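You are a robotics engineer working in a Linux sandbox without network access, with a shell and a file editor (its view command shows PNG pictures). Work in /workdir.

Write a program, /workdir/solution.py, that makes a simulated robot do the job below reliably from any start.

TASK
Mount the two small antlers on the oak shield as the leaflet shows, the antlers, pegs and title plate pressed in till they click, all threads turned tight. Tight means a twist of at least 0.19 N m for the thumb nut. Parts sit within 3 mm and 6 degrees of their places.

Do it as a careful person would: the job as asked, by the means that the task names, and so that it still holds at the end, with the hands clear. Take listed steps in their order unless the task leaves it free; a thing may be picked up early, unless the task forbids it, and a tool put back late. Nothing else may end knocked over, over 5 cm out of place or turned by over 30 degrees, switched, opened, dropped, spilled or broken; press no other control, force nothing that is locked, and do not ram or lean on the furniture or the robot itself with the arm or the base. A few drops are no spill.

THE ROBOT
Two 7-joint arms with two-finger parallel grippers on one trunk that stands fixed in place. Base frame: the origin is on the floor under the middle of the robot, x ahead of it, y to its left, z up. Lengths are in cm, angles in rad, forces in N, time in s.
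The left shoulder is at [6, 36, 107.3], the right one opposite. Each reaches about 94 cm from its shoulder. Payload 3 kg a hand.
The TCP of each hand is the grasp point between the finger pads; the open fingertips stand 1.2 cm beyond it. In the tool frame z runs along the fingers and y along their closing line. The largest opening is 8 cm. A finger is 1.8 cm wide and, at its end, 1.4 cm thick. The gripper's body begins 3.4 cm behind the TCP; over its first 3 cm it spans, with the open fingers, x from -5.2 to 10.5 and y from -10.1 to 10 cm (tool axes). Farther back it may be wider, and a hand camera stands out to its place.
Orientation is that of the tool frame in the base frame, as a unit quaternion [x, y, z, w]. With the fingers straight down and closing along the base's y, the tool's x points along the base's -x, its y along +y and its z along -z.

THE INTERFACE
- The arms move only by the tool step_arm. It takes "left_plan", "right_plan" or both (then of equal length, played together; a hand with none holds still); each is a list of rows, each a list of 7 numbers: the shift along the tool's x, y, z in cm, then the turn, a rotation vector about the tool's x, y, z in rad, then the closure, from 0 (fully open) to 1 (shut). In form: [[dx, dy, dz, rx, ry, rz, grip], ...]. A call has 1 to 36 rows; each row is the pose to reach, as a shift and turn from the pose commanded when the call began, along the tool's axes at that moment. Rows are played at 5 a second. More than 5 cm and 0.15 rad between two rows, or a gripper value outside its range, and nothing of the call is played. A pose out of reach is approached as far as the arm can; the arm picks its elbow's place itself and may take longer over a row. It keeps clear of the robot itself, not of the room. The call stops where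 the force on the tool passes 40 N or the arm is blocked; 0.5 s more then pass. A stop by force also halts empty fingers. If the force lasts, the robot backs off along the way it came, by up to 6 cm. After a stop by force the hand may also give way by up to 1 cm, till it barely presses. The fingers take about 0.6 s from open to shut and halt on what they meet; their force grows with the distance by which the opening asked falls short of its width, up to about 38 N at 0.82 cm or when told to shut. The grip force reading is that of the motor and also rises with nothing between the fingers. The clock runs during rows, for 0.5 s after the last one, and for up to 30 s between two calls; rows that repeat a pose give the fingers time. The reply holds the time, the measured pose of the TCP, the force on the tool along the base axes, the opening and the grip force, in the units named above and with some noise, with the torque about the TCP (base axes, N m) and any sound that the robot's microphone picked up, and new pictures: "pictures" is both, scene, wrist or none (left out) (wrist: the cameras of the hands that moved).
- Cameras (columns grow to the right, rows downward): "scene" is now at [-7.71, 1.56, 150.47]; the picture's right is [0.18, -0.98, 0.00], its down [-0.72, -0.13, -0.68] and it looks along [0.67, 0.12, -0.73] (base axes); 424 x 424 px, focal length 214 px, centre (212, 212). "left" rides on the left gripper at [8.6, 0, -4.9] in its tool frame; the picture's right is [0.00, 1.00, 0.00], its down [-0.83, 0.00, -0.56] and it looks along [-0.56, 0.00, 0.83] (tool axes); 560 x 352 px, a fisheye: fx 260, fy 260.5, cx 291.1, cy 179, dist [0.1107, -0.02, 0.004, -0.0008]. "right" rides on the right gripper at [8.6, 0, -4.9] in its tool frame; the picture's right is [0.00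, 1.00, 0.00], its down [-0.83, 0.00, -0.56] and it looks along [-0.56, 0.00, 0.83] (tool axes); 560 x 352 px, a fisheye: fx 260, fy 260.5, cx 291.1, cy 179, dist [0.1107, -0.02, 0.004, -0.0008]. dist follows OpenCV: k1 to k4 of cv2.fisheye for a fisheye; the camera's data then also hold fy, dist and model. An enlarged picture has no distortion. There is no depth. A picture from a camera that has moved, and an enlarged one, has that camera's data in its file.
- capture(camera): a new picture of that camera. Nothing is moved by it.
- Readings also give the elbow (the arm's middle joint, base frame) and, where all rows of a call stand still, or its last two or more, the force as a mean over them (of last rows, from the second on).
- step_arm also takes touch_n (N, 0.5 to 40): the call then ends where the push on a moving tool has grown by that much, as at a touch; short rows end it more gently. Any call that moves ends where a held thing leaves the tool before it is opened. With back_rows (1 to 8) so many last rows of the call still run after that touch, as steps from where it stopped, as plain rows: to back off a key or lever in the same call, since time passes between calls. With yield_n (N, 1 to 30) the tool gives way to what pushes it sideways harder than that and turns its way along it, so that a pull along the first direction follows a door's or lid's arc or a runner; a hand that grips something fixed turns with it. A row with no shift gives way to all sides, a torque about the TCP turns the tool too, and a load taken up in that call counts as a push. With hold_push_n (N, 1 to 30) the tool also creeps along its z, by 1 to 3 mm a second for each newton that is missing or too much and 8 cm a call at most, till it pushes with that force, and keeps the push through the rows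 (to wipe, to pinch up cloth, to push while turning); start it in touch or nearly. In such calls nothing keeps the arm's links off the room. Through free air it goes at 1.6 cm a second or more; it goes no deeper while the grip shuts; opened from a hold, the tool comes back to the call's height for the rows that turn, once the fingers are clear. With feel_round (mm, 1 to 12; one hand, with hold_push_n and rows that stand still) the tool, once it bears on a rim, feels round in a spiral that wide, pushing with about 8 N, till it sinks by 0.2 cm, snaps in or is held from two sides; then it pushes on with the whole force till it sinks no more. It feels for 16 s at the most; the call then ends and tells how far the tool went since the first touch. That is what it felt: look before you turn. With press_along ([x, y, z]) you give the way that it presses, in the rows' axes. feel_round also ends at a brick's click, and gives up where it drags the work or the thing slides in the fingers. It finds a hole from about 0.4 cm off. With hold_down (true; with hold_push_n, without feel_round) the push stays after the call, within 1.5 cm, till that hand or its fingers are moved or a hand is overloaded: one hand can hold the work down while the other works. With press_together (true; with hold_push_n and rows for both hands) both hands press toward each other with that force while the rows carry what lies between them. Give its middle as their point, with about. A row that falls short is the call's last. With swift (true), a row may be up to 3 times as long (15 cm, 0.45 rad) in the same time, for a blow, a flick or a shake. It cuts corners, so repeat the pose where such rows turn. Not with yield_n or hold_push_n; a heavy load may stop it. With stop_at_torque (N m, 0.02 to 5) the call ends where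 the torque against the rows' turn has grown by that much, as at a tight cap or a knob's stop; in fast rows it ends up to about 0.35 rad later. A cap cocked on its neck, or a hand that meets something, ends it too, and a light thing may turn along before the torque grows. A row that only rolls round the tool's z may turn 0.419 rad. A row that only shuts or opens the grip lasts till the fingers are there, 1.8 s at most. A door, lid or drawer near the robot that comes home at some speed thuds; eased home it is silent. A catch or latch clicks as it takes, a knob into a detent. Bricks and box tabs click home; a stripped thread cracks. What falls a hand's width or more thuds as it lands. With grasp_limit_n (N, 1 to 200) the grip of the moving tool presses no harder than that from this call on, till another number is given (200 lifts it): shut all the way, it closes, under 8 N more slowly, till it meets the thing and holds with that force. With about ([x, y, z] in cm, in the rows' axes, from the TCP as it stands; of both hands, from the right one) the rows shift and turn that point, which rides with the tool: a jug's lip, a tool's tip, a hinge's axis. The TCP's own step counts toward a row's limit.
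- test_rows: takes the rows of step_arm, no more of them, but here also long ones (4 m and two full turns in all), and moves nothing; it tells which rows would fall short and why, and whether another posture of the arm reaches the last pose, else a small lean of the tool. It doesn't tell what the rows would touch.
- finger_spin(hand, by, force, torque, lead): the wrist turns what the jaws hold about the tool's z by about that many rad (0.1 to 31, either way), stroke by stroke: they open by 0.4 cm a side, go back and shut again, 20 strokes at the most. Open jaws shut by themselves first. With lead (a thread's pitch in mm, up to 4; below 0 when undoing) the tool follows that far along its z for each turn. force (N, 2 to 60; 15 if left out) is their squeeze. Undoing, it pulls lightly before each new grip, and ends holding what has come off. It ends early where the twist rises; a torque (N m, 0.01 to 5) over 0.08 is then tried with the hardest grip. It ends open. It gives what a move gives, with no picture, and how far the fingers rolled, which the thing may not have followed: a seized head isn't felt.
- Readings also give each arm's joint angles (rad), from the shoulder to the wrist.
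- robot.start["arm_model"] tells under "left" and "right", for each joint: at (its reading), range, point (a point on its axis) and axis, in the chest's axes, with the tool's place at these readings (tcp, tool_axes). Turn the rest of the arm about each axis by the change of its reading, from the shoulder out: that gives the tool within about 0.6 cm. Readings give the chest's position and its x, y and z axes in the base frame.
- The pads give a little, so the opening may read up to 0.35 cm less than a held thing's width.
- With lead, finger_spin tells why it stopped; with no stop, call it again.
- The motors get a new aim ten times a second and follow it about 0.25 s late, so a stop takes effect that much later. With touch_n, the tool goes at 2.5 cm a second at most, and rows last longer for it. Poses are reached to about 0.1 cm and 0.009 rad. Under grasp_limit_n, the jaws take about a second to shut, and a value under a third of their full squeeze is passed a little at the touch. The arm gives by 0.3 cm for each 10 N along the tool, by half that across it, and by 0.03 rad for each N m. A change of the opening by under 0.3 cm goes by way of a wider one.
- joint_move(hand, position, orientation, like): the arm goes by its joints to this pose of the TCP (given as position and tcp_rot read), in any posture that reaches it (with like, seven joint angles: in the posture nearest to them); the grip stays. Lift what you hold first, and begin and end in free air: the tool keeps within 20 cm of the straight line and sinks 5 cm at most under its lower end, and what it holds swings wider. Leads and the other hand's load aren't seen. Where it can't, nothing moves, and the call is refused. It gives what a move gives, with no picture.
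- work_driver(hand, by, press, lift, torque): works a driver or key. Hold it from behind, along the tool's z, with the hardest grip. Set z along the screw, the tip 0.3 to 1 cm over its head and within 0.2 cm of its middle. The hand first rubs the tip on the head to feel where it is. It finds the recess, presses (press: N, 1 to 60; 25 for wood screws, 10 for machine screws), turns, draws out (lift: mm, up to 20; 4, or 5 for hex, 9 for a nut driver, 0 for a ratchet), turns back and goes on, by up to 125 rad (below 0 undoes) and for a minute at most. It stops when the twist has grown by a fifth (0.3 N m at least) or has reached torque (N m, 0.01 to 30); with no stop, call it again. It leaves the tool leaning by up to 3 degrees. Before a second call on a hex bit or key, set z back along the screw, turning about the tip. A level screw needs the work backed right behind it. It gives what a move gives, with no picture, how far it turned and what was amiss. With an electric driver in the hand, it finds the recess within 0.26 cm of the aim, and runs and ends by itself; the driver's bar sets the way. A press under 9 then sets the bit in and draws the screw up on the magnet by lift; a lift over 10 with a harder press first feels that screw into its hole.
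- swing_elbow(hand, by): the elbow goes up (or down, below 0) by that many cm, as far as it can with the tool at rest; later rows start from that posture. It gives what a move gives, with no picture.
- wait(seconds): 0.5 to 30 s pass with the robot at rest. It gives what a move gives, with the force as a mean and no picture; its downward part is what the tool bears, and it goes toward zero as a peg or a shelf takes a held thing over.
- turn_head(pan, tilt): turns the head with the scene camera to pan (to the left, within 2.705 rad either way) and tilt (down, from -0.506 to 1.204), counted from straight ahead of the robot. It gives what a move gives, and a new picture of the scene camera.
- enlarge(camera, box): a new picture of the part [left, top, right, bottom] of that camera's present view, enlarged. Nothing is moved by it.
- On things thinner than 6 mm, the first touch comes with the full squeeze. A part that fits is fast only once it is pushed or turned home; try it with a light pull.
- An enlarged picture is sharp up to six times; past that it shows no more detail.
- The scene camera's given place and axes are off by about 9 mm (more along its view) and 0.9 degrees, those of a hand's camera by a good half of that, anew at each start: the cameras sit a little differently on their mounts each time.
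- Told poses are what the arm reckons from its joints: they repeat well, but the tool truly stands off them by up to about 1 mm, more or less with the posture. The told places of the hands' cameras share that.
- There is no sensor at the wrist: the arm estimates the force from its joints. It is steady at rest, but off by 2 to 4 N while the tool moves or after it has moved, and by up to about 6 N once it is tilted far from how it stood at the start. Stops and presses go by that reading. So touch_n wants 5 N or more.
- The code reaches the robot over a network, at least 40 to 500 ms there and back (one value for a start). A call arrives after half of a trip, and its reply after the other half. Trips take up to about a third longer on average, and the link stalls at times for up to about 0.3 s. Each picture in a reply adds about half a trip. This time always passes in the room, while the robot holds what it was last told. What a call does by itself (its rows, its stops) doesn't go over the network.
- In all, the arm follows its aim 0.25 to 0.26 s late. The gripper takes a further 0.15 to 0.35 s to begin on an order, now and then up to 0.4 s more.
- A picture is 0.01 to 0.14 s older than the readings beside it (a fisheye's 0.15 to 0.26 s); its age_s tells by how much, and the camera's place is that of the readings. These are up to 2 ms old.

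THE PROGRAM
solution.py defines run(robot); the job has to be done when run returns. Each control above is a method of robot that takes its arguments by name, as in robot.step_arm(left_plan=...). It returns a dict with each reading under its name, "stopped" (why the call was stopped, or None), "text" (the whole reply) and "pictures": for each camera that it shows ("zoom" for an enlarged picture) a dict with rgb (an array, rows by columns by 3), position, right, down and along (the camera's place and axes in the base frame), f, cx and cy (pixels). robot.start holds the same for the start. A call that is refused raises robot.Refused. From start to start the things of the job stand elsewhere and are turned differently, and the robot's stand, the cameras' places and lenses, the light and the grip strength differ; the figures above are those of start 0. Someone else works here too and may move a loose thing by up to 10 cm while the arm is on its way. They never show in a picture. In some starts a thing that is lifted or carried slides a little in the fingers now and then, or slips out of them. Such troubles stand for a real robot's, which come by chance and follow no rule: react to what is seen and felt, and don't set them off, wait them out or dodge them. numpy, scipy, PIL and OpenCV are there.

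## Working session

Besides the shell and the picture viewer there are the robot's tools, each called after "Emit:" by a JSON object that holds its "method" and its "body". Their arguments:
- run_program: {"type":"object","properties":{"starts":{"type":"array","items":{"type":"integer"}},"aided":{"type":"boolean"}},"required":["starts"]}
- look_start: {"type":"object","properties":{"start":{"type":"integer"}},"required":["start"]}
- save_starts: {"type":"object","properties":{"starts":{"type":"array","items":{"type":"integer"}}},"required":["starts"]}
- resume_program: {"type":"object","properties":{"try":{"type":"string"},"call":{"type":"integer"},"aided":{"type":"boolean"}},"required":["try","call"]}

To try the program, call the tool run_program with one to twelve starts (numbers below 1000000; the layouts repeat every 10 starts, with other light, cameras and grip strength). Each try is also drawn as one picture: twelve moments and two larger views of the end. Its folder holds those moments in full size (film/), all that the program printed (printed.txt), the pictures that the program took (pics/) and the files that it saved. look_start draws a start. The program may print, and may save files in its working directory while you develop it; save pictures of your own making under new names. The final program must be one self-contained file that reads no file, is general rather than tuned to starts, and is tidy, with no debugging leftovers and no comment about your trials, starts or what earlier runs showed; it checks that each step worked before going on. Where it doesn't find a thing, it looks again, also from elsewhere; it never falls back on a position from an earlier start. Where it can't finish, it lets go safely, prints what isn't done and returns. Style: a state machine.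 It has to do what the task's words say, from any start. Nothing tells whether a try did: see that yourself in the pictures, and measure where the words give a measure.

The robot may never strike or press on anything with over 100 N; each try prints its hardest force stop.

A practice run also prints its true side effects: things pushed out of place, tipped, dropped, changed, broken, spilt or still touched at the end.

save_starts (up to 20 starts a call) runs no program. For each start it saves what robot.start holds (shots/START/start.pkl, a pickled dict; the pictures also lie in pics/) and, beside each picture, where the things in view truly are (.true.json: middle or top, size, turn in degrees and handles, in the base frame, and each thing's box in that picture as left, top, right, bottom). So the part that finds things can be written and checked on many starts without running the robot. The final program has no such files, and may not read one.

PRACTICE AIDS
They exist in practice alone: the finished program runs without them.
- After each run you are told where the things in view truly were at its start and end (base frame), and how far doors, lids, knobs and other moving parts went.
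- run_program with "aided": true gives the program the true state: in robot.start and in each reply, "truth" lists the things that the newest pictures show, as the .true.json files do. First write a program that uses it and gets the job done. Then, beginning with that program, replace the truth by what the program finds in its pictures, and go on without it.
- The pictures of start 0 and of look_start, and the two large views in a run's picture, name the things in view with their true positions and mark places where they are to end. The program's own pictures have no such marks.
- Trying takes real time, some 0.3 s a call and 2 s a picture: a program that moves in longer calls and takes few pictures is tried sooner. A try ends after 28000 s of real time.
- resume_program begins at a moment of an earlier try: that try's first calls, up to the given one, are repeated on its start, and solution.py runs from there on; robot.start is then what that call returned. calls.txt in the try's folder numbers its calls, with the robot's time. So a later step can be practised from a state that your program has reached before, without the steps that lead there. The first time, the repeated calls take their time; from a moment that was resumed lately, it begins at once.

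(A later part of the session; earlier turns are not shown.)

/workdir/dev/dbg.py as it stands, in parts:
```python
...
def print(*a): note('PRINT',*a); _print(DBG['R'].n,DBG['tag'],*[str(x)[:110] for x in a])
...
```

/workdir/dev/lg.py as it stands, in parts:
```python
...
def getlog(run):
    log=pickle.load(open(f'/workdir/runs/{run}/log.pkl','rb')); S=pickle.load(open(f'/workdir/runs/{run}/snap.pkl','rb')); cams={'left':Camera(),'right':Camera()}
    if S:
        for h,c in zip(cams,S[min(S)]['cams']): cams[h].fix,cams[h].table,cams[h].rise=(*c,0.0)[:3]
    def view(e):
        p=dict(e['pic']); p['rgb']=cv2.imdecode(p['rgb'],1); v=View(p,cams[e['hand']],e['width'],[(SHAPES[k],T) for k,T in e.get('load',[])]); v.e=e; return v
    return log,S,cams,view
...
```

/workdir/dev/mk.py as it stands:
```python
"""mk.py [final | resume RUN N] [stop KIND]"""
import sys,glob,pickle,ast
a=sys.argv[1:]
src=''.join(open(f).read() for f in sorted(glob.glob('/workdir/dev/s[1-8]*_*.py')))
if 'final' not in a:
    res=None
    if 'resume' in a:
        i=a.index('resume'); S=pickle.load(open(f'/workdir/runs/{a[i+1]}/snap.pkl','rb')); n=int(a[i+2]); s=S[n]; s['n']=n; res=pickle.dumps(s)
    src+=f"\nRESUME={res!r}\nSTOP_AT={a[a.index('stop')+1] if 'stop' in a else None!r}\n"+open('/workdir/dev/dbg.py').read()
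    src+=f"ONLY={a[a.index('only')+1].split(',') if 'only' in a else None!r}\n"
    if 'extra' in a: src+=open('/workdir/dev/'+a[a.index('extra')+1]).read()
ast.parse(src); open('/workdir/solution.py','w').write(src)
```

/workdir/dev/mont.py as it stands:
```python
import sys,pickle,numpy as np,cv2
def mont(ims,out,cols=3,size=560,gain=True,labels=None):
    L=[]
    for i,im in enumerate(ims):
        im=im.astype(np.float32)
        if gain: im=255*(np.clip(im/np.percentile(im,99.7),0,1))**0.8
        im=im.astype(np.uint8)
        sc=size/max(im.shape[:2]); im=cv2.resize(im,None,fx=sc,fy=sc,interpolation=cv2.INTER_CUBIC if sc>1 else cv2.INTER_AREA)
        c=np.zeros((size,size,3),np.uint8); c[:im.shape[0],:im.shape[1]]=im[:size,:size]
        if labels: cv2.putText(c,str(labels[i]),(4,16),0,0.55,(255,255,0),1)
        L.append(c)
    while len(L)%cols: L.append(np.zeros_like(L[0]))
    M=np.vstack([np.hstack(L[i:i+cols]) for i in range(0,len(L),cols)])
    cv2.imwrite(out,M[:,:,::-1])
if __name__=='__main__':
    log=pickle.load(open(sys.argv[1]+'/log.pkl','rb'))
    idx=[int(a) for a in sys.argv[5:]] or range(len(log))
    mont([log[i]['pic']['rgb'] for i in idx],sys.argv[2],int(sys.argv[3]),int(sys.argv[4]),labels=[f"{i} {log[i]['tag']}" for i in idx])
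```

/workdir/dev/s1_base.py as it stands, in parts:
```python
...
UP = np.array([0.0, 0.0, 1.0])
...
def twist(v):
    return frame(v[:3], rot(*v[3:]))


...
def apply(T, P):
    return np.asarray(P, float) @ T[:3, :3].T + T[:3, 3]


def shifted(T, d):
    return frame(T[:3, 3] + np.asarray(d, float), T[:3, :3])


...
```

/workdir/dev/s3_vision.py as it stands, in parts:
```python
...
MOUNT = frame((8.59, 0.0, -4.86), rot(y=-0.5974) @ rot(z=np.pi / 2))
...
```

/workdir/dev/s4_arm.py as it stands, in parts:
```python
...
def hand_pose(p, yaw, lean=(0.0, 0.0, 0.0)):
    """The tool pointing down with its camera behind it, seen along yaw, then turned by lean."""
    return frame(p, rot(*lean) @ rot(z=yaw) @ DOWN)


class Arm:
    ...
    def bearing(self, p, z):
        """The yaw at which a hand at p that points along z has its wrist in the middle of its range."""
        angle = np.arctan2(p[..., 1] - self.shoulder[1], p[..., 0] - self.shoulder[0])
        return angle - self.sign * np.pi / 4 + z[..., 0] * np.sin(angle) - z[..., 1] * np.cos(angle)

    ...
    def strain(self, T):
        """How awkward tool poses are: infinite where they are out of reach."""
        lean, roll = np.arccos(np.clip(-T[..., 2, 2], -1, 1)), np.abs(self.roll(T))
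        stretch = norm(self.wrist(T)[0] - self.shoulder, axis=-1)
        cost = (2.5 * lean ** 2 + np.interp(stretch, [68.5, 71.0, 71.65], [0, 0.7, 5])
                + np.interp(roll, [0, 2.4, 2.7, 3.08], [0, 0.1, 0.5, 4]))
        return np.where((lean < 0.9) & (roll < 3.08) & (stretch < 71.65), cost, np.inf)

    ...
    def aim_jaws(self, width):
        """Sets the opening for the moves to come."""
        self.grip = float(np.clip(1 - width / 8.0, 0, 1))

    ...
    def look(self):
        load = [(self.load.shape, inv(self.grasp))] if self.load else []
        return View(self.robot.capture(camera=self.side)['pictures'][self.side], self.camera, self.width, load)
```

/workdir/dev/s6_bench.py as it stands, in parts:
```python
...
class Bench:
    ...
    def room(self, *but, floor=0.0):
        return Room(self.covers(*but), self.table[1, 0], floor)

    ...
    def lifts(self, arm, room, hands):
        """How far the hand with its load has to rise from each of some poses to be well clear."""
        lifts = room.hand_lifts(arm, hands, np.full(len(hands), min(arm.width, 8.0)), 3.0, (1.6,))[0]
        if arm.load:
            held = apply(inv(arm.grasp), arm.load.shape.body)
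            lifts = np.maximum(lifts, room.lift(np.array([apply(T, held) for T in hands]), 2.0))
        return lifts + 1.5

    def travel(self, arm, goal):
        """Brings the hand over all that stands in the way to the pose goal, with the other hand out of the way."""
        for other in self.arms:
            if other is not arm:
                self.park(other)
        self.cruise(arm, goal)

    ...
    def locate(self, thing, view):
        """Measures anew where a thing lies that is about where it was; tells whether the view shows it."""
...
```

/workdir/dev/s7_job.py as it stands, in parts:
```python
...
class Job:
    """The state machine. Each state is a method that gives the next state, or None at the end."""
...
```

```bash
cd /workdir/runs; for s in 23 24 25 26; do echo "#### $s"; awk '/forked.choose/{f=1} f' 018_start$s/trace.txt | grep -v 'multi' | grep -v 'fit \(pad\|cover\|washer\|nut\|collar\|peg\|plate\|shield\)' | grep -v "touch_n': 8" | cut -c1-190 | head -42; done
```

```text
#### 23
  79 == forked.choose tries 0 t None
  79    plan left 1.3 w 2.17 at [86.75 59.65 75.68] G [-0.21  0.17  2.93] [-0.11  0.42 -0.9 ] spot None 0.6 s
  79 == forked.pick tries 0 t None
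  81       fit forked antler m0.78 s0.99 d [-0.11 -0.02 -0.01] [0.4 0.1 0.1] 
  83       fit forked antler m0.74 s1.00 d [ 0.07  0.11 -0.02] [0.7 0.  1. ] 
  86       fit forked antler m0.81 s0.73 d [-0.03 -0.03 -0.01] [-0.3 -0.4 -0.8] 
  87     l {'grasp_limit_n': 200} [86.64 57.49 77.81] w 2.22 F [1.5 1.8 3.5] Tz -0.14 
  87 == forked.insert tries 0 t 172.4
  89       fit forked antler m0.69 s0.66 d [-0.05 -0.06 -0.11] [-1.5 -0.  -0. ] 
  89       fit forked antler m0.55 s0.63 d [1.25 0.8  0.36] [-13.3  -5.4  -2.8] 
  92     l {'touch_n': 6} [77.27 31.6  83.56] w 2.19 F [ 0.5 -1.6  1.6] Tz 0.07 stopped in row 10 (left hand): TOUCH
  93       fit forked antler m0.35 s0.82 d [-0.1  -0.02 -0.66] [-3.6  3.9 -0.2] 
  93       fit forked antler m0.37 s0.87 d [-0.01 -0.4  -2.56] [-13.8  19.3  -3.6] 
  93 == forked.push_home tries 0 t None
  94     l {'touch_n': 20} [77.28 31.65 82.98] w 2.19 F [-3.4 -0.2 12.3] Tz 0.07 
  95     l {'touch_n': 27} [77.29 31.66 82.75] w 2.25 F [-6.4  0.2 26. ] Tz -0.03 
  96     l {'touch_n': 34} [77.4  31.67 82.19] w 2.4 F [-2.9  1.7 32.6] Tz -0.02 
  96 == forked.release tries 0 t 190.3
  97     l {'grasp_limit_n': 200.0} [77.45 31.67 82.21] w 2.91 F [0.3 0.7 2.5] Tz -0.02 
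  98 == forked.check tries 0 t 194.9
  99       fit forked antler m0.38 s0.49 d [-0.02  0.1   0.08] [-1.1 -0.1  0.1] 
  99       fit forked antler m0.39 s0.49 d [-0.    0.17 -0.63] [-2.1  0.3  0.2] 
 101       fit forked antler m0.45 s0.70 d [-0.02  0.08  0.06] [-1.  -0.1  0.1] 
 101       fit forked antler m0.46 s0.66 d [-0.02  0.14 -0.48] [-1.8  0.1  0.2] 
 104       fit forked antler m0.24 s0.78 d [ 0.   -0.01  0.05] [-0.1 -0.  -0.2] 
 104       fit forked antler m0.56 s0.77 d [ 0.12  0.35 -0.99] [-5.3  2.   0.3] 
 105       fit forked antler m0.38 s0.78 d [ 0.04 -0.02 -0.41] [-0.   0.5 -0.2] 
 105       fit forked antler m0.55 s0.77 d [ 0.11  0.37 -0.95] [-5.5  1.9  0.3] 
 106       fit forked antler m0.41 s0.79 d [ 0.05 -0.01 -0.46] [-0.2  0.6 -0.2] 
 106       fit forked antler m0.52 s0.77 d [ 0.12  0.36 -0.97] [-5.3  2.1  0.3] 
 106 PRINT check: the forked antler does not sit right
 106 == forked.recover tries 1 t None
 107     l {'grasp_limit_n': 200.0} [78.87 33.23 91.6 ] w 8.01 F [0.8 0.6 0.3] Tz 0.0 
 108 == forked.choose tries 1 t 208.5
 167 PRINT the forked antler is nowhere to be seen
 167 == forked.finish tries 1 t None
 167 PRINT not mounted: forked antler, three-point antler
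#### 24
  83 == forked.choose tries 0 t None
  83    plan left 1.2 w 2.17 at [86.82 54.61 75.72] G [-0.21  0.17  2.93] [-0.11  0.42 -0.9 ] spot None 0.6 s
  83 == forked.pick tries 0 t None
  85       fit forked antler m0.80 s0.98 d [-0.04 -0.09 -0.  ] [0.  0.1 0.3] 
  87       fit forked antler m0.79 s0.97 d [ 0.04  0.02 -0.01] [0.2 0.1 0.1] 
  89       fit forked antler m0.72 s0.72 d [ 0.04  0.02 -0.  ] [-0.2 -0.1  0.1] 
  90     l {'grasp_limit_n': 200} [86.79 52.32 77.72] w 2.2 F [1.2 0.9 1.4] Tz 0.09 
  90 == forked.insert tries 0 t 180.2
  92       fit forked antler m0.87 s0.63 d [ 0.21  0.26 -0.02] [-0.7  0.1  3.1] 
  95       fit forked antler m0.76 s0.66 d [-0.02 -0.01 -0.01] [-0.1  0.1 -0.3] 
  98     l {'touch_n': 6} [77.21 16.74 83.1 ] w 2.2 F [-0.1 -1.7  2.4] Tz 0.04 stopped in row 11 (left hand): TOUCH
  99       fit forked antler m0.28 s0.64 d [ 0.29 -0.02  0.18] [-0.2 -2.4  2.4] 
  99       fit forked antler m0.47 s0.50 d [-0.13 -0.16  2.34] [-22.    6.4  -7.7] 
 101       fit forked antler m0.51 s0.53 d [ 0.06 -0.01  0.17] [-1.6  1.2 -0.4] 
 101       fit forked antler m0.56 s0.51 d [-0.14  0.12  0.77] [-6.8 -1.1 -2.3] 
 103       fit forked antler m0.37 s0.61 d [-0.17  0.11 -0.75] [ 5.5  1.3 -0.7] 
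 103       fit forked antler m0.24 s0.10 d [-0.54 -0.27  0.27] [-3.9  4.9 -5.7] 
 103 PRINT insert: the forked antler is not in the hand as it was
 103 == forked.recover tries 1 t None
 104     l {'touch_n': 6} [76.57 17.38 83.46] w 2.17 F [-2.4 -1.8 -1.4] Tz 0.15 stopped in row 7 (left hand): TOUCH
 105     l {'grasp_limit_n': 200.0} [76.59 17.35 83.49] w 3.17 F [-2.  -1.2 -0.7] Tz 0.09 
 106 == forked.choose tries 1 t 205.9
 164 PRINT the forked antler is nowhere to be seen
 164 == forked.finish tries 1 t None
 164 PRINT not mounted: forked antler, three-point antler
#### 25
  81 == forked.choose tries 0 t None
  81    plan left 1.2 w 2.17 at [86.86 49.49 75.71] G [-0.27  0.12  2.91] [-0.01  0.51 -0.86] spot None 0.6 s
  81 == forked.pick tries 0 t None
  83       fit forked antler m0.85 s1.00 d [ 0.01  0.04 -0.  ] [-0.1  0.1  0.1] 
  85       fit forked antler m0.86 s0.97 d [-0.01 -0.02 -0.  ] [-0.   0.1  0. ] 
  87       fit forked antler m0.83 s0.81 d [ 0.06  0.03 -0.01] [-0.  -0.2  0.3] 
  88     l {'grasp_limit_n': 200} [86.88 47.33 77.72] w 2.28 F [0.7 0.  1.7] Tz -0.38 
  88 == forked.insert tries 0 t 186.7
  89     l {} [86.44 45.58 87.41] w 0.0 F [-1.7 -2.5  0.9] Tz -0.19 stopped in row 8 (left hand): the held thing left the tool; cp is now the measured one
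  89 PRINT insert: stopped in row 8 (left hand): the held thing left the tool; the commanded pose is now the measured one
  89 == forked.recover tries 1 t 189.1
  90     l {'grasp_limit_n': 200.0} [86.48 45.85 87.31] w 0.99 F [-0.3 -1.1 -1.1] Tz -0.17 
  91 == forked.choose tries 1 t 193.1
  97    plan left 6.2 w 2.13 at [86.96 50.22 75.55] G [-0.2   1.    2.96] [-0.79 -0.48  0.38] spot [80.5  45.2  75.61] 14.7 s
  97 == forked.pick tries 2 t None
 100       fit forked antler m0.84 s0.91 d [ 0.19 -0.03 -0.01] [-0.   0.1 -1.7] 
 102       fit forked antler m0.63 s0.85 d [ 0.19 -0.06 -0.  ] [-0.6 -0.2  0.4] 
 102       fit forked antler m0.61 s0.82 d [ 0.17 -0.07 -0.  ] [-0.5 -0.2  0.2] 
 106       fit forked antler m0.49 s0.83 d [-0.15  0.04 -0.01] [-0.1 -0.5 -3.4] 
 106       fit forked antler m0.56 s0.83 d [-0.42  0.02 -0.  ] [ 0.2 -0.8 -0.9] 
 107 == forked.choose tries 3 t 230.5
 113    plan left 4.5 w 2.13 at [86.93 50.57 75.59] G [-0.2   1.    2.96] [-0.79 -0.48  0.38] spot [80.5  45.2  75.61] 13.2 s
 113 == forked.pick tries 4 t None
 115       fit forked antler m0.84 s0.92 d [-0.07  0.04  0.  ] [0.2 0.1 0.3] 
 117       fit forked antler m0.79 s0.84 d [ 0.13 -0.01 -0.  ] [-0.2 -0.2  0.3] 
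 120       fit forked antler m0.67 s0.84 d [-0.08 -0.    0.  ] [ 0.2  0.1 -0.1] 
 120       fit forked antler m0.67 s0.84 d [-0.08 -0.    0.  ] [ 0.2  0.1 -0.1] 
 122     l {'grasp_limit_n': 200} [90.02 50.97 75.96] w 2.31 F [-1.6 -0.6 -0.5] Tz -0.19 
 122 == forked.set_down tries 4 t 264.5
 124       fit forked antler m0.85 s0.80 d [-0.15  0.02  0.14] [-2.2  2.3 -3.9] 
 127     l {'touch_n': 5} [83.45 44.41 75.95] w 2.31 F [-0.3 -1.5  0.5] Tz -0.02 stopped in row 10 (left hand): TOUCH
 128     l {'grasp_limit_n': 200.0} [83.44 44.41 75.95] w 2.79 F [-0.8 -1.2  0.5] Tz 0.11 
 130       fit forked antler m0.77 s0.91 d [ 0.31 -0.05 -0.01] [-0.1  0.1 -0.3] 
 130 == forked.choose tries 5 t None
 130    plan left 0.5 w 2.16 at [80.84 45.17 75.6 ] G [-0.01  0.89  2.63] [-0.73 -0.65  0.23] spot [78.   50.2  75.61] 0.6 s
 130 == forked.pick tries 6 t None
 132       fit forked antler m0.79 s0.87 d [-0.03  0.05 -0.  ] [-0.1 -0.3  1.2] 
 134       fit forked antler m0.55 s0.81 d [ 0.05 -0.11 -0.  ] [-0.1 -0.  -1.2] 
 134       fit forked antler m0.55 s0.81 d [ 0.05 -0.11 -0.  ] [-0.1 -0.  -1.2] 
 135 == forked.choose tries 7 t 287.3
 141    plan left 0.4 w 2.16 at [80.5  45.1  75.55] G [-0.03  0.91  2.67] [-0.7  -0.69  0.16] spot [78.   50.2  75.61] 18.1 s
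 141 == forked.pick tries 8 t None
#### 26
 101 == forked.choose tries 0 t None
 101    plan left 1.3 w 2.17 at [86.79 54.62 75.71] G [-0.21  0.17  2.93] [-0.11  0.42 -0.9 ] spot None 0.6 s
 101 == forked.pick tries 0 t None
 103       fit forked antler m0.78 s0.97 d [ 0.07 -0.07 -0.01] [0.1 0.2 0.1] 
 105       fit forked antler m0.77 s0.98 d [-0.01  0.   -0.01] [0.1 0.2 0.2] 
 108       fit forked antler m0.85 s0.74 d [ 0.03 -0.03 -0.  ] [-0.2 -0.1 -0.2] 
 109     l {'grasp_limit_n': 200} [86.8  52.34 77.67] w 2.27 F [ 0.9  0.  -1.5] Tz 0.37 
 109 == forked.insert tries 0 t 200.1
 111       fit forked antler m0.73 s0.66 d [-0.04 -0.08 -0.11] [-2.  -0.5 -0.3] 
 114     l {'touch_n': 6} [78.93 23.79 83.08] w 2.23 F [-0.8  1.1  0.4] Tz 0.27 
 115       fit forked antler m0.53 s0.65 d [ 0.19 -0.23 -0.1 ] [-5.7 -1.6 -3.3] 
 115       fit forked antler m0.44 s0.87 d [-0.29  0.68 -1.73] [-11.2  14.4   7.1] 
 117       fit forked antler m0.76 s0.67 d [-0.14  0.19 -0.15] [4.3 3.  2.8] 
 120       fit forked antler m0.83 s0.67 d [ 0.04  0.02 -0.01] [-0.1  0.  -0. ] 
 123     l {'touch_n': 6} [78.79 23.75 83.25] w 2.23 F [1.  1.2 3.7] Tz 0.4 
 124     l {'touch_n': 6} [78.82 23.78 83.15] w 2.23 F [0.2 0.6 4.2] Tz 0.36 
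 125       fit forked antler m0.51 s0.73 d [ 0.17 -0.09 -0.21] [-4.   0.4 -1.9] 
 125       fit forked antler m0.70 s0.59 d [1.06 1.3  0.9 ] [-7.8 -5.7  2.2] 
 127       fit forked antler m0.64 s0.73 d [ 0.    0.03 -0.11] [-0.1  0.9  0.3] 
 127       fit forked antler m0.44 s0.67 d [ 0.17 -0.36  0.17] [-5.2 -4.5 -4.4] 
 130       fit forked antler m0.63 s0.70 d [ 0.17 -0.42  0.47] [-5.  -5.9 -4.7] 
 130       fit forked antler m0.66 s0.70 d [ 0.1  -0.61  0.81] [-2.6 -8.7 -5.5] 
 133       fit forked antler m0.61 s0.69 d [ 0.19 -0.31 -0.09] [ 1.3  1.4 -2.2] 
 133       fit forked antler m0.70 s0.23 d [-1.51 -1.02  4.51] [  9.5 -32.8  -5.2] 
 136       fit forked antler m0.30 s0.66 d [ 0.06 -0.11  0.62] [ 2.3 -3.2 -0.8] 
 136       fit forked antler m0.53 s0.25 d [-1.47 -1.71  4.96] [ 11.9 -35.3 -10.2] 
 136 PRINT insert: as it is held, the forked antler does not go to its place
 136 == forked.recover tries 1 t None
 137     l {'touch_n': 6} [77.45 23.05 84.51] w 2.27 F [-0.4 -0.6  0.8] Tz 0.23 stopped in row 3 (left hand): TOUCH
 138     l {'grasp_limit_n': 200.0} [77.44 23.06 84.41] w 3.25 F [ 0.   0.2 -0.8] Tz 0.27 
 139 == forked.choose tries 1 t 240.5
 145    plan left 4.6 w 2.13 at [90.07 32.46 77.65] G [-1.01  0.8   2.77] [ 0.68 -0.12  0.72] spot [80.5  47.5  78.11] 16.9 s
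 145 == forked.pick tries 2 t None
 147       fit forked antler m0.82 s0.89 d [-0.01 -0.04 -0.  ] [ 0.  -0.3 -0.1] 
 149       fit forked antler m0.80 s0.84 d [ 0.01 -0.01 -0.  ] [ 0.1 -0.4 -0.1] 
 151       fit forked antler m0.90 s0.74 d [-0.01  0.13  0.01] [ 0.6 -0.5 -0.3] 
 152     l {'grasp_limit_n': 200} [88.81 30.36 75.79] w 2.12 F [-0.1  1.3  0.3] Tz 0.22 
 152 == forked.set_down tries 2 t 267.3
 154       fit forked antler m0.45 s0.74 d [-0.17 -0.55 -0.57] [ 3.3  5.5 -6. ] 
 154       fit forked antler m0.44 s0.74 d [-0.26 -0.68 -0.34] [ 2.3  4.6 -7. ] 
 157     l {'touch_n': 5} [81.76 45.39 75.96] w 2.12 F [-0.8  0.3 -0.4] Tz 0.2 stopped in row 10 (left hand): TOUCH
 158     l {'grasp_limit_n': 200.0} [81.76 45.39 76.03] w 2.79 F [-0.4  0.9  1.4] Tz 0.23 
```

```bash
cd /workdir/dev; python3 lg.py 018_start21 107 131 3
```

```text
(no output)
```

View /workdir/pics/a.png

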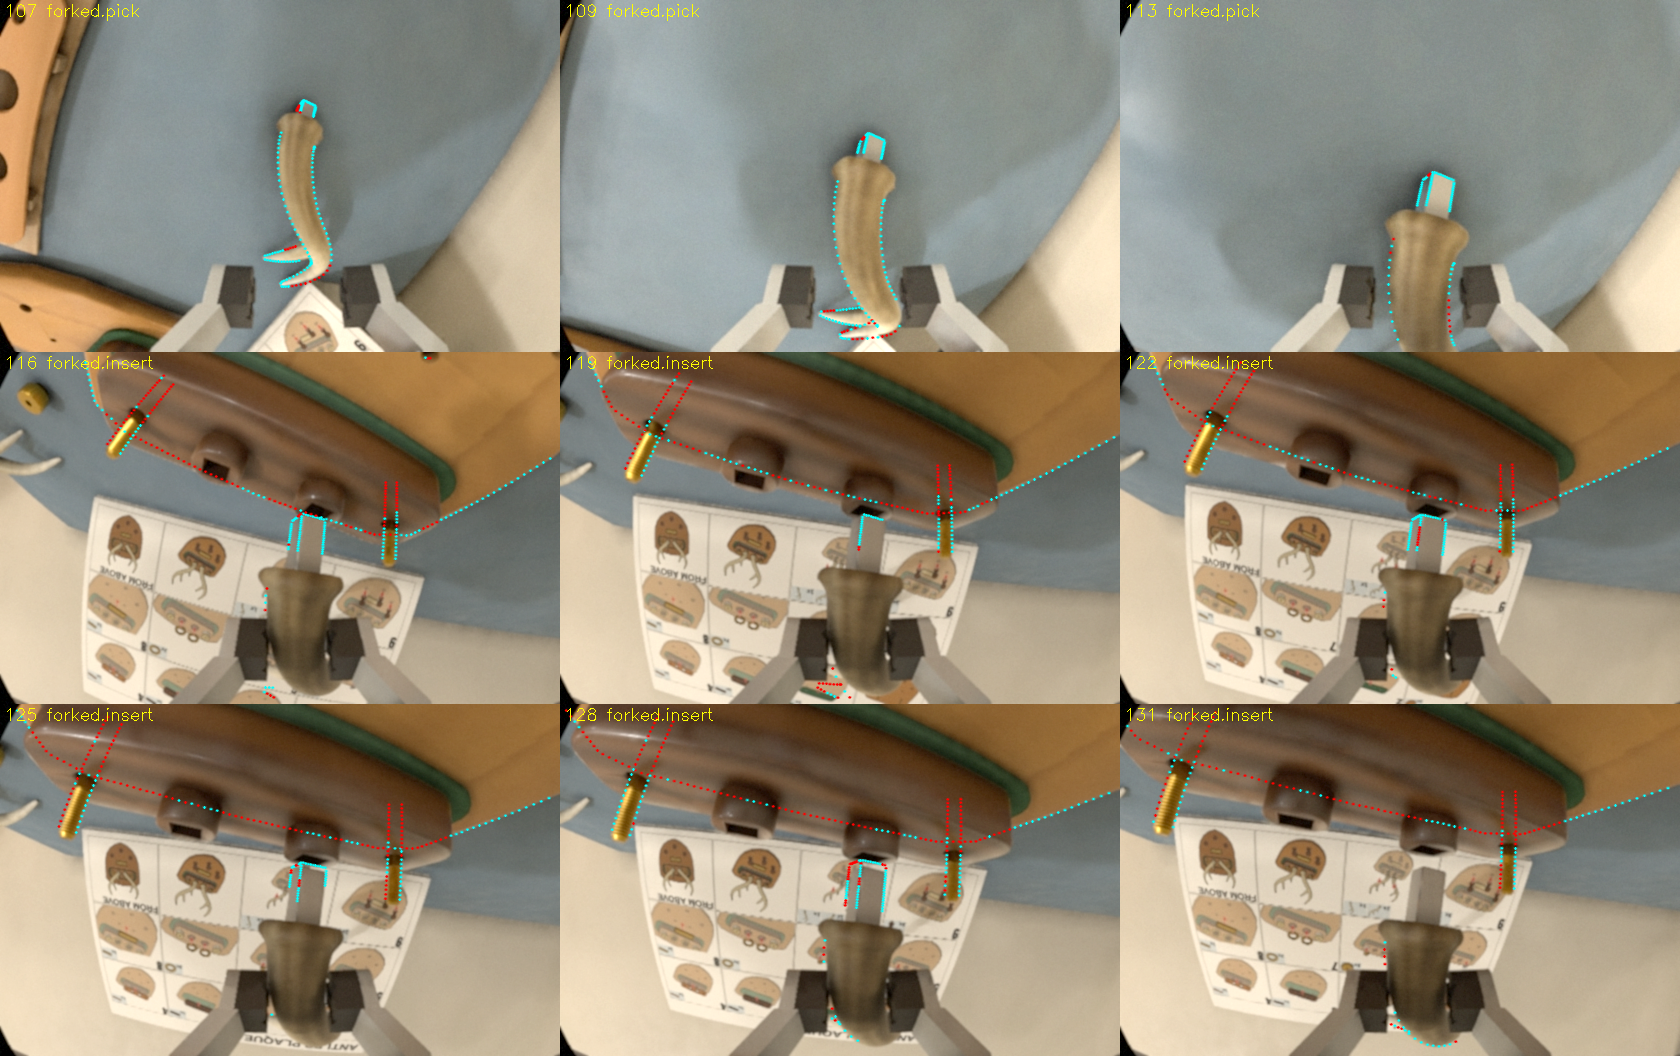

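```bash
cd /workdir/dev; python3 lg.py 018_start24 89 103 3; cp ../pics/a.png ../pics/b.png; python3 lg.py 018_start26 111 127 3; cp ../pics/a.png ../pics/c.png;  python3 lg.py 018_start23 86 106 3
```

```text
(no output)
```

View /workdir/pics/b.png

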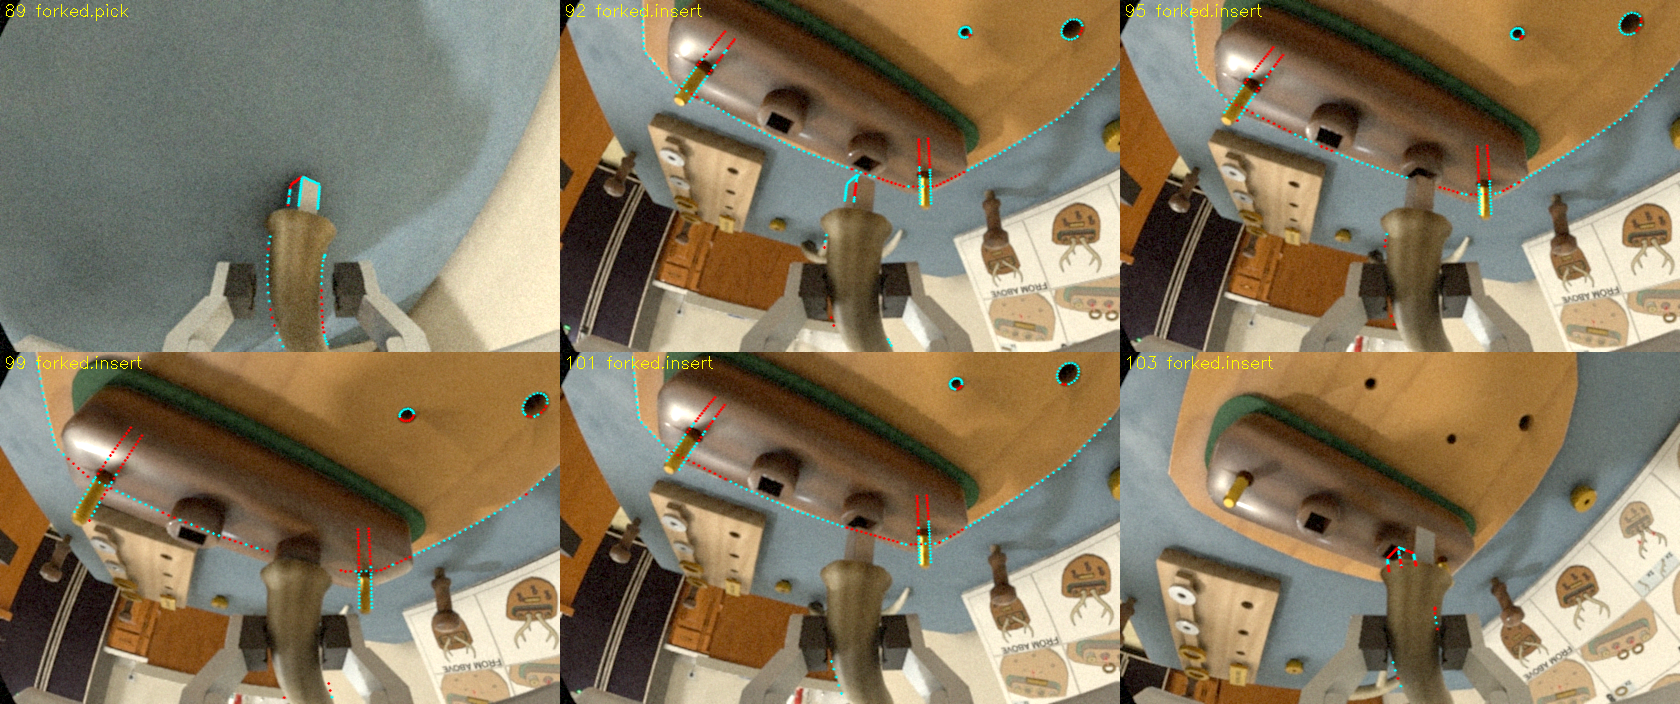

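View /workdir/pics/a.png

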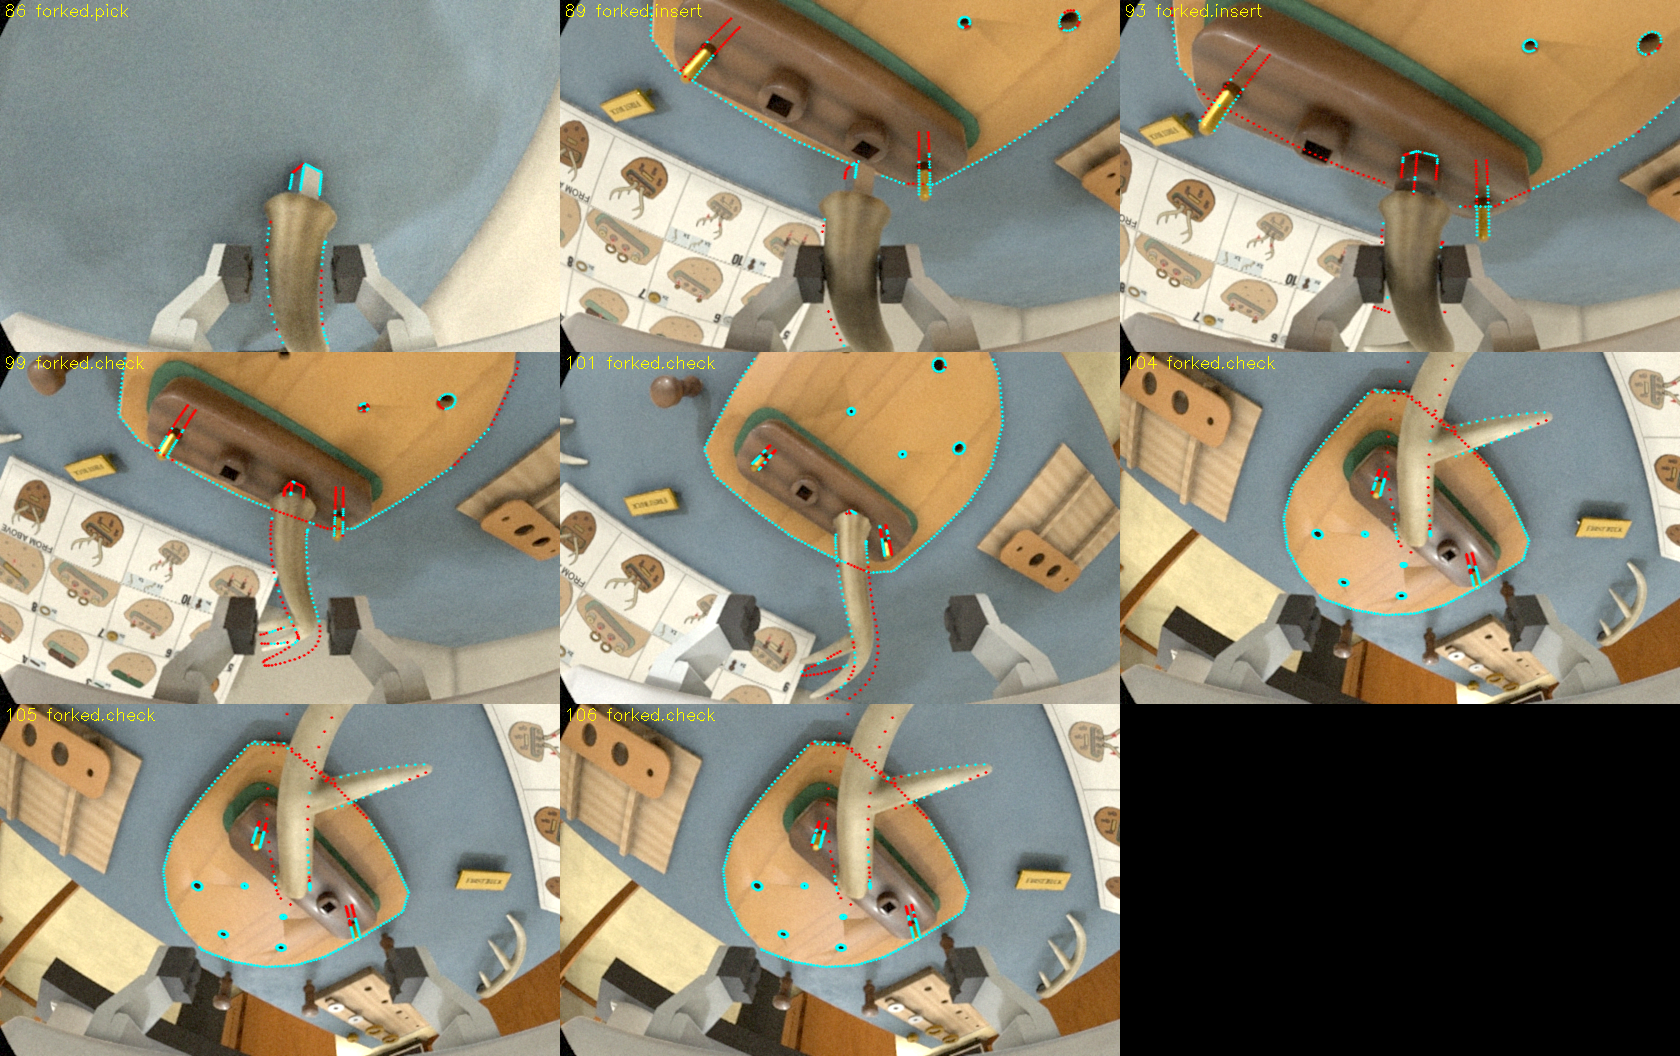

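```bash
cd /workdir/dev; cat off.py; python3 - <<'E'
from lg import *
for run,ns in (('018_start21',(113,116,119,122,125,128,131,134,151,160,166,192,195,201,205)),('018_start23',(86,89,93,99,106)),('018_start24',(89,92,95,99,101,103)),('018_start26',(108,111,115,117,120,125))):
    log,S,cams,view=getlog(run)
    for e in log:
        if e['n'] in ns:
            for t in e['truth']:
                if 'antler' in t['name'] and t['centre'][2]>79 or 'block' in t['name'] and e['n'] in (166,205,106,99):
                    print(run[-2:],e['n'],{k:v for k,v in t.items() if k not in('box','boxes')})
E
```

```text
"""offline helpers"""
import sys,pickle,glob,os
sys.path.insert(0,'/workdir/dev')
import numpy as np
np.set_printoptions(precision=3,suppress=True,linewidth=170)
for f in sorted(glob.glob('/workdir/dev/s[1-8]*_*.py')): exec(compile(open(f).read(),f,'exec'))
from mont import mont
def bright(im): 
    im=im.astype(np.float32); return (255*np.clip(im/np.percentile(im,99.7),0,1)**0.75).astype(np.uint8)
def draw(view,items,crop=None,zoom=1,covers=()):
    im=bright(view.rgb); im=cv2.resize(im,None,fx=zoom,fy=zoom,interpolation=cv2.INTER_CUBIC); U=[]
    for shape,T in items:
        sg=Sight(view,shape,T,covers); sg.place(T,T); uv,n=sg.uv,sg.normal; U.append(uv)
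        if not len(uv): continue
        off,tr=view.find_edges(uv,n,2.5)
        for u,o,t in zip(uv,off,tr): cv2.circle(im,tuple(int(a) for a in np.round(((u+.5)*zoom-.5)*4)),3,(0,255,255) if t>.5 and abs(o)<1.5 else (255,0,0),-1,cv2.LINE_AA,2)
    if crop and sum(map(len,U)):
        U=np.vstack(U)*zoom; c=(U.min(0)+U.max(0))/2; h=(U.max(0)-U.min(0)).max()*0.6
        im=im[max(0,int(c[1]-h)):int(c[1]+h),max(0,int(c[0]-h)):int(c[0]+h)]
    return im

KIND={'oak shield':'shield','backing pad':'pad','walnut block':'block','leather cover':'cover','thick washer':'washer','brass collar':'collar','thumb nut':'nut','title plate':'plate','hanging peg':'peg','drilled parts board':'board','forked antler':'forked antler','three-point antler':'three-point antler'}
def true_pose(t):
    k=KIND[t['name']]; y=np.radians(t['yaw']); c=t['centre']
    if k=='shield': return flat(c[0],c[1],74,y)@flat(0,-.77,0)
    if 'antler' in k:
        if t['tilt']>20:
            return flat(c[0]-(4.475 if k[0]=='f' else 4.45),c[1]+(6.35 if k[0]=='f' else -6.32),74,y)@frame((0,0,1.67),rot(y=-0.288*(-1 if k[0]=='f' else 1))@rot(x=-0.779))
        return None
    return flat(c[0],c[1],c[2]-t['size'][2]/2 if k!='board' else 74,y)
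def load(run):
    log=pickle.load(open(f'/workdir/runs/{run}/log.pkl','rb')); cams={'left':Camera(),'right':Camera()}
    V=[]; truth={}
    for e in log:
        if e['hand'] not in cams: continue
        v=View(e['pic'],cams[e['hand']],e.get('width') or 8.0); v.hand=e['hand']; v.tag=e['tag']; v.truth=e.get('truth'); V.append(v)
        for t in e.get('truth') or []:
            if t['name'] in KIND: truth[(t['name'],round(t['centre'][0]),round(t['centre'][1]))]=t
    return V,cams,list(truth.values())
def poses(tr):
    P=[(KIND[t['name']],true_pose(t)) for t in tr if 'board' not in t['name']]
    w=max([T[:2,3] for n,T in P if n=='washer'],key=lambda p:p[1]); c=min([T[:2,3] for n,T in P if n=='collar'],key=lambda p:p[1])
    y=np.arctan2(*(c-w)[::-1]); P.append(('board',flat(*w,74,y)@flat(9.95,2.8,0)))
    a=[T for n,T in P if n=='pad'][0]; b=[T for n,T in P if n=='cover'][0]
    P.append(('tray',flat(*(a[:2,3]+b[:2,3])/2,74,yaw_of(a))@flat(0,-.17,0)))
    return P
21 116 {'name': 'forked antler', 'centre': [88.7, 21.0, 84.3], 'size': [9.5, 15.4, 10.6], 'yaw': -109.0, 'tilt': 15, 'foot_top_z': [76.8, 91.7]}
21 119 {'name': 'forked antler', 'centre': [88.8, 21.2, 84.7], 'size': [9.5, 15.4, 10.6], 'yaw': -108.0, 'tilt': 7, 'foot_top_z': [78.4, 91.1]}
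21 122 {'name': 'forked antler', 'centre': [88.7, 21.4, 85.0], 'size': [9.5, 15.4, 10.6], 'yaw': -106.0, 'tilt': 6, 'foot_top_z': [78.8, 91.2]}
21 125 {'name': 'forked antler', 'centre': [88.7, 20.9, 85.6], 'size': [9.5, 15.4, 10.6], 'yaw': -110.0, 'tilt': 0, 'foot_top_z': [80.3, 91.0]}
21 128 {'name': 'forked antler', 'centre': [88.7, 21.0, 85.9], 'size': [9.5, 15.4, 10.6], 'yaw': -109.0, 'tilt': 2, 'foot_top_z': [80.3, 91.4]}
21 131 {'name': 'forked antler', 'centre': [88.7, 21.6, 86.3], 'size': [9.5, 15.4, 10.6], 'yaw': -105.0, 'tilt': 4, 'foot_top_z': [80.4, 92.1]}
21 134 {'name': 'forked antler', 'centre': [88.8, 21.7, 86.2], 'size': [9.5, 15.4, 10.6], 'yaw': -103.0, 'tilt': 2, 'foot_top_z': [80.7, 91.7]}
21 151 {'name': 'forked antler', 'centre': [88.1, 21.6, 86.2], 'size': [9.5, 15.4, 10.6], 'yaw': -102.0, 'tilt': 1, 'foot_top_z': [80.8, 91.7]}
21 160 {'name': 'forked antler', 'centre': [87.7, 22.4, 86.6], 'size': [9.5, 15.4, 10.6], 'yaw': -97.0, 'tilt': 8, 'foot_top_z': [80.1, 93.0]}
21 166 {'name': 'walnut block', 'centre': [81.0, 17.9, 78.2], 'size': [16.2, 5.0, 3.5], 'yaw': -106.0, 'tilt': 0, 'foot_top_z': [76.5, 80.0]}
21 166 {'name': 'forked antler', 'centre': [88.4, 21.8, 83.3], 'size': [9.5, 15.4, 10.6], 'yaw': -103.0, 'tilt': 0, 'foot_top_z': [78.0, 88.6]}
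21 192 {'name': 'forked antler', 'centre': [88.4, 21.8, 83.3], 'size': [9.5, 15.4, 10.6], 'yaw': -103.0, 'tilt': 0, 'foot_top_z': [78.0, 88.6]}
21 192 {'name': 'three-point antler', 'centre': [84.9, 11.1, 86.1], 'size': [9.5, 15.3, 10.6], 'yaw': -111.0, 'tilt': 3, 'foot_top_z': [80.4, 91.8]}
21 195 {'name': 'forked antler', 'centre': [88.4, 21.8, 83.3], 'size': [9.5, 15.4, 10.6], 'yaw': -103.0, 'tilt': 0, 'foot_top_z': [78.0, 88.6]}
21 195 {'name': 'three-point antler', 'centre': [85.1, 10.7, 85.8], 'size': [9.5, 15.3, 10.6], 'yaw': -112.0, 'tilt': 5, 'foot_top_z': [80.2, 91.5]}
21 201 {'name': 'forked antler', 'centre': [88.5, 21.8, 83.3], 'size': [9.5, 15.4, 10.6], 'yaw': -104.0, 'tilt': 0, 'foot_top_z': [78.0, 88.6]}
21 201 {'name': 'three-point antler', 'centre': [85.3, 10.9, 84.5], 'size': [9.5, 15.3, 10.6], 'yaw': -110.0, 'tilt': 3, 'foot_top_z': [78.9, 90.1]}
21 205 {'name': 'walnut block', 'centre': [81.0, 18.0, 78.2], 'size': [16.2, 5.0, 3.5], 'yaw': -107.0, 'tilt': 0, 'foot_top_z': [76.5, 80.0]}
21 205 {'name': 'forked antler', 'centre': [88.5, 21.8, 83.3], 'size': [9.5, 15.4, 10.6], 'yaw': -104.0, 'tilt': 0, 'foot_top_z': [78.0, 88.6]}
21 205 {'name': 'three-point antler', 'centre': [85.3, 10.7, 83.3], 'size': [9.5, 15.3, 10.6], 'yaw': -109.0, 'tilt': 0, 'foot_top_z': [78.0, 88.6]}
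23 89 {'name': 'forked antler', 'centre': [83.3, 34.8, 86.3], 'size': [9.5, 15.4, 10.6], 'yaw': -88.0, 'tilt': 1, 'foot_top_z': [81.0, 91.7]}
23 93 {'name': 'forked antler', 'centre': [83.4, 34.8, 83.7], 'size': [9.5, 15.4, 10.6], 'yaw': -88.0, 'tilt': 2, 'foot_top_z': [78.1, 89.3]}
23 99 {'name': 'walnut block', 'centre': [77.0, 29.1, 78.2], 'size': [16.2, 5.0, 3.5], 'yaw': 88.0, 'tilt': 0, 'foot_top_z': [76.5, 80.0]}
23 99 {'name': 'forked antler', 'centre': [83.6, 34.6, 82.9], 'size': [9.5, 15.4, 10.6], 'yaw': -92.0, 'tilt': 4, 'foot_top_z': [77.0, 88.8]}
23 106 {'name': 'walnut block', 'centre': [77.0, 29.1, 78.2], 'size': [16.2, 5.0, 3.5], 'yaw': 88.0, 'tilt': 0, 'foot_top_z': [76.5, 80.0]}
23 106 {'name': 'forked antler', 'centre': [83.6, 34.6, 82.9], 'size': [9.5, 15.4, 10.6], 'yaw': -92.0, 'tilt': 4, 'foot_top_z': [77.0, 88.8]}
24 92 {'name': 'forked antler', 'centre': [79.4, 10.6, 86.5], 'size': [9.5, 15.4, 10.6], 'yaw': 176.0, 'tilt': 1, 'foot_top_z': [81.0, 92.0]}
24 95 {'name': 'forked antler', 'centre': [79.3, 10.4, 85.6], 'size': [9.5, 15.4, 10.6], 'yaw': 173.0, 'tilt': 0, 'foot_top_z': [80.3, 91.0]}
24 99 {'name': 'walnut block', 'centre': [74.6, 17.2, 78.2], 'size': [16.2, 5.0, 3.5], 'yaw': 173.0, 'tilt': 0, 'foot_top_z': [76.5, 80.0]}
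24 99 {'name': 'forked antler', 'centre': [79.3, 10.4, 83.4], 'size': [9.5, 15.4, 10.6], 'yaw': 173.0, 'tilt': 0, 'foot_top_z': [78.0, 88.7]}
24 101 {'name': 'forked antler', 'centre': [79.3, 10.4, 85.8], 'size': [9.5, 15.4, 10.6], 'yaw': 173.0, 'tilt': 0, 'foot_top_z': [80.4, 91.1]}
24 103 {'name': 'forked antler', 'centre': [79.6, 11.8, 83.9], 'size': [9.5, 15.4, 10.6], 'yaw': 180.0, 'tilt': 25, 'foot_top_z': [75.4, 92.4]}
26 111 {'name': 'forked antler', 'centre': [84.6, 26.8, 86.4], 'size': [9.5, 15.4, 10.6], 'yaw': -87.0, 'tilt': 1, 'foot_top_z': [80.9, 91.9]}
26 115 {'name': 'forked antler', 'centre': [84.8, 26.9, 83.3], 'size': [9.5, 15.4, 10.6], 'yaw': -87.0, 'tilt': 2, 'foot_top_z': [77.8, 88.9]}
26 117 {'name': 'forked antler', 'centre': [84.8, 26.9, 86.0], 'size': [9.5, 15.4, 10.6], 'yaw': -87.0, 'tilt': 2, 'foot_top_z': [80.4, 91.6]}
26 120 {'name': 'forked antler', 'centre': [84.6, 26.9, 85.8], 'size': [9.5, 15.4, 10.6], 'yaw': -87.0, 'tilt': 3, 'foot_top_z': [80.3, 91.3]}
26 125 {'name': 'forked antler', 'centre': [84.7, 27.0, 83.4], 'size': [9.5, 15.4, 10.6], 'yaw': -86.0, 'tilt': 2, 'foot_top_z': [77.9, 89.0]}
```

```bash
cd /workdir/dev; cat > x1.py <<'E'

_fin=Job.finish
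def collect(self):
    b=self.bench; arm=b.arms[0]; arm.aim_jaws(8.0); DBG['tag']='collect'
    ants=[t for t in b.things if 'antler' in t.kind]
    mid=apply(b.shield.pose,[0,6.3,7.0]); n=0
    for pt,dist,yaws in ((apply(b.shield.pose,[0,10,9.0]),26,np.arange(8)*np.pi/4),(mid,17,np.arange(8)*np.pi/4+0.4)):
        for yaw in yaws:
            for pitch in ((0.0,0.45) if dist<20 else (-0.3,0.3)):
                T=hand_pose((0,0,0),arm.bearing(pt,-UP)-2.75+yaw)@twist([0,0,0,0,-pitch,0])
                T=shifted(T,pt-apply(T@MOUNT,[0,0,dist]))
                T=shifted(T,max(b.lifts(arm,b.room(),T[None]).item(),0)*UP)
                if arm.strain(T)<3:
                    b.travel(arm,T); v=arm.look(); b.locate(b.shield,v); n+=1
    print('views',n)
    return _fin(self)
Job.finish=collect
E
python3 mk.py resume 018_start21 205 only pad,blo,for,thr extra x1.py
```

```text
(no output)
```

Emit:
{"method": "resume_program", "body": {"try": "018_start21", "call": 205, "aided": true}}

```text
start 21: the program ran to its end; ended at 451 s after 44 calls; force stops 0; side effects: none; picture: runs/019_start21/film.png
truly, at the start (base frame, cm): oak shield middle [81.3, 17.2, 77.5], turned -87.0 degrees; backing pad middle [61.1, 41.3, 75.8], turned -87.0 degrees; walnut block middle [78.4, 42.3, 75.7], turned -86.0 degrees; leather cover middle [70.0, 41.7, 75.8], turned -87.0 degrees; thick washer middle [63.1, -2.5, 76.5], turned 180.0 degrees; thick washer middle [63.1, -8.3, 76.5], turned 180.0 degrees; brass collar middle [63.1, -15.0, 76.6], turned 180.0 degrees; brass collar middle [63.1, -21.8, 76.6], turned 180.0 degrees; thumb nut middle [64.0, 24.1, 74.8], turned 166.0 degrees; thumb nut middle [82.3, -2.3, 74.8], turned 9.0 degrees; forked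 antler middle [91.3, 43.3, 74.9], turned -172.0 degrees; three-point antler middle [87.3, -15.3, 74.8], turned -8.0 degrees; title plate middle [74.4, -21.2, 75.0], turned 26.0 degrees; hanging peg middle [58.1, 1.2, 76.9], turned -157.0 degrees; hanging peg middle [69.6, -27.2, 76.9], turned -122.0 degrees; hanging peg middle [74.4, -1.8, 76.9], turned 162.0 degrees
truly, at the end (base frame, cm): oak shield middle [75.7, 19.5, 77.5], turned -106.0 degrees; backing pad middle [81.0, 18.0, 76.2], turned -107.0 degrees; walnut block middle [81.0, 18.0, 78.2], turned -107.0 degrees; leather cover middle [70.1, 41.7, 75.8], turned -87.0 degrees; thick washer middle [63.1, -2.5, 76.5], turned 180.0 degrees; thick washer middle [63.1, -8.3, 76.5], turned 180.0 degrees; brass collar middle [63.1, -15.0, 76.6], turned 180.0 degrees; brass collar middle [63.1, -21.8, 76.6], turned 180.0 degrees; thumb nut middle [60.0, 20.2, 74.8], turned 167.0 degrees; thumb nut middle [82.3, -2.3, 74.8], turned 9.0 degrees; forked antler middle [88.5, 21.8, 83.3], turned -104.0 degrees; three-point antler middle [85.3, 10.7, 83.3], turned -109.0 degrees; title plate middle [74.4, -21.2, 75.0], turned 26.0 degrees; hanging peg middle [58.1, 1.2, 76.9], turned -157.0 degrees; hanging peg middle [69.6, -27.2, 76.9], turned -122.0 degrees; hanging peg middle [74.4, -1.8, 76.9], turned 162.0 degrees
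248 collect views 20
248 end.finish all parts are mounted
real 64 pics 20
```

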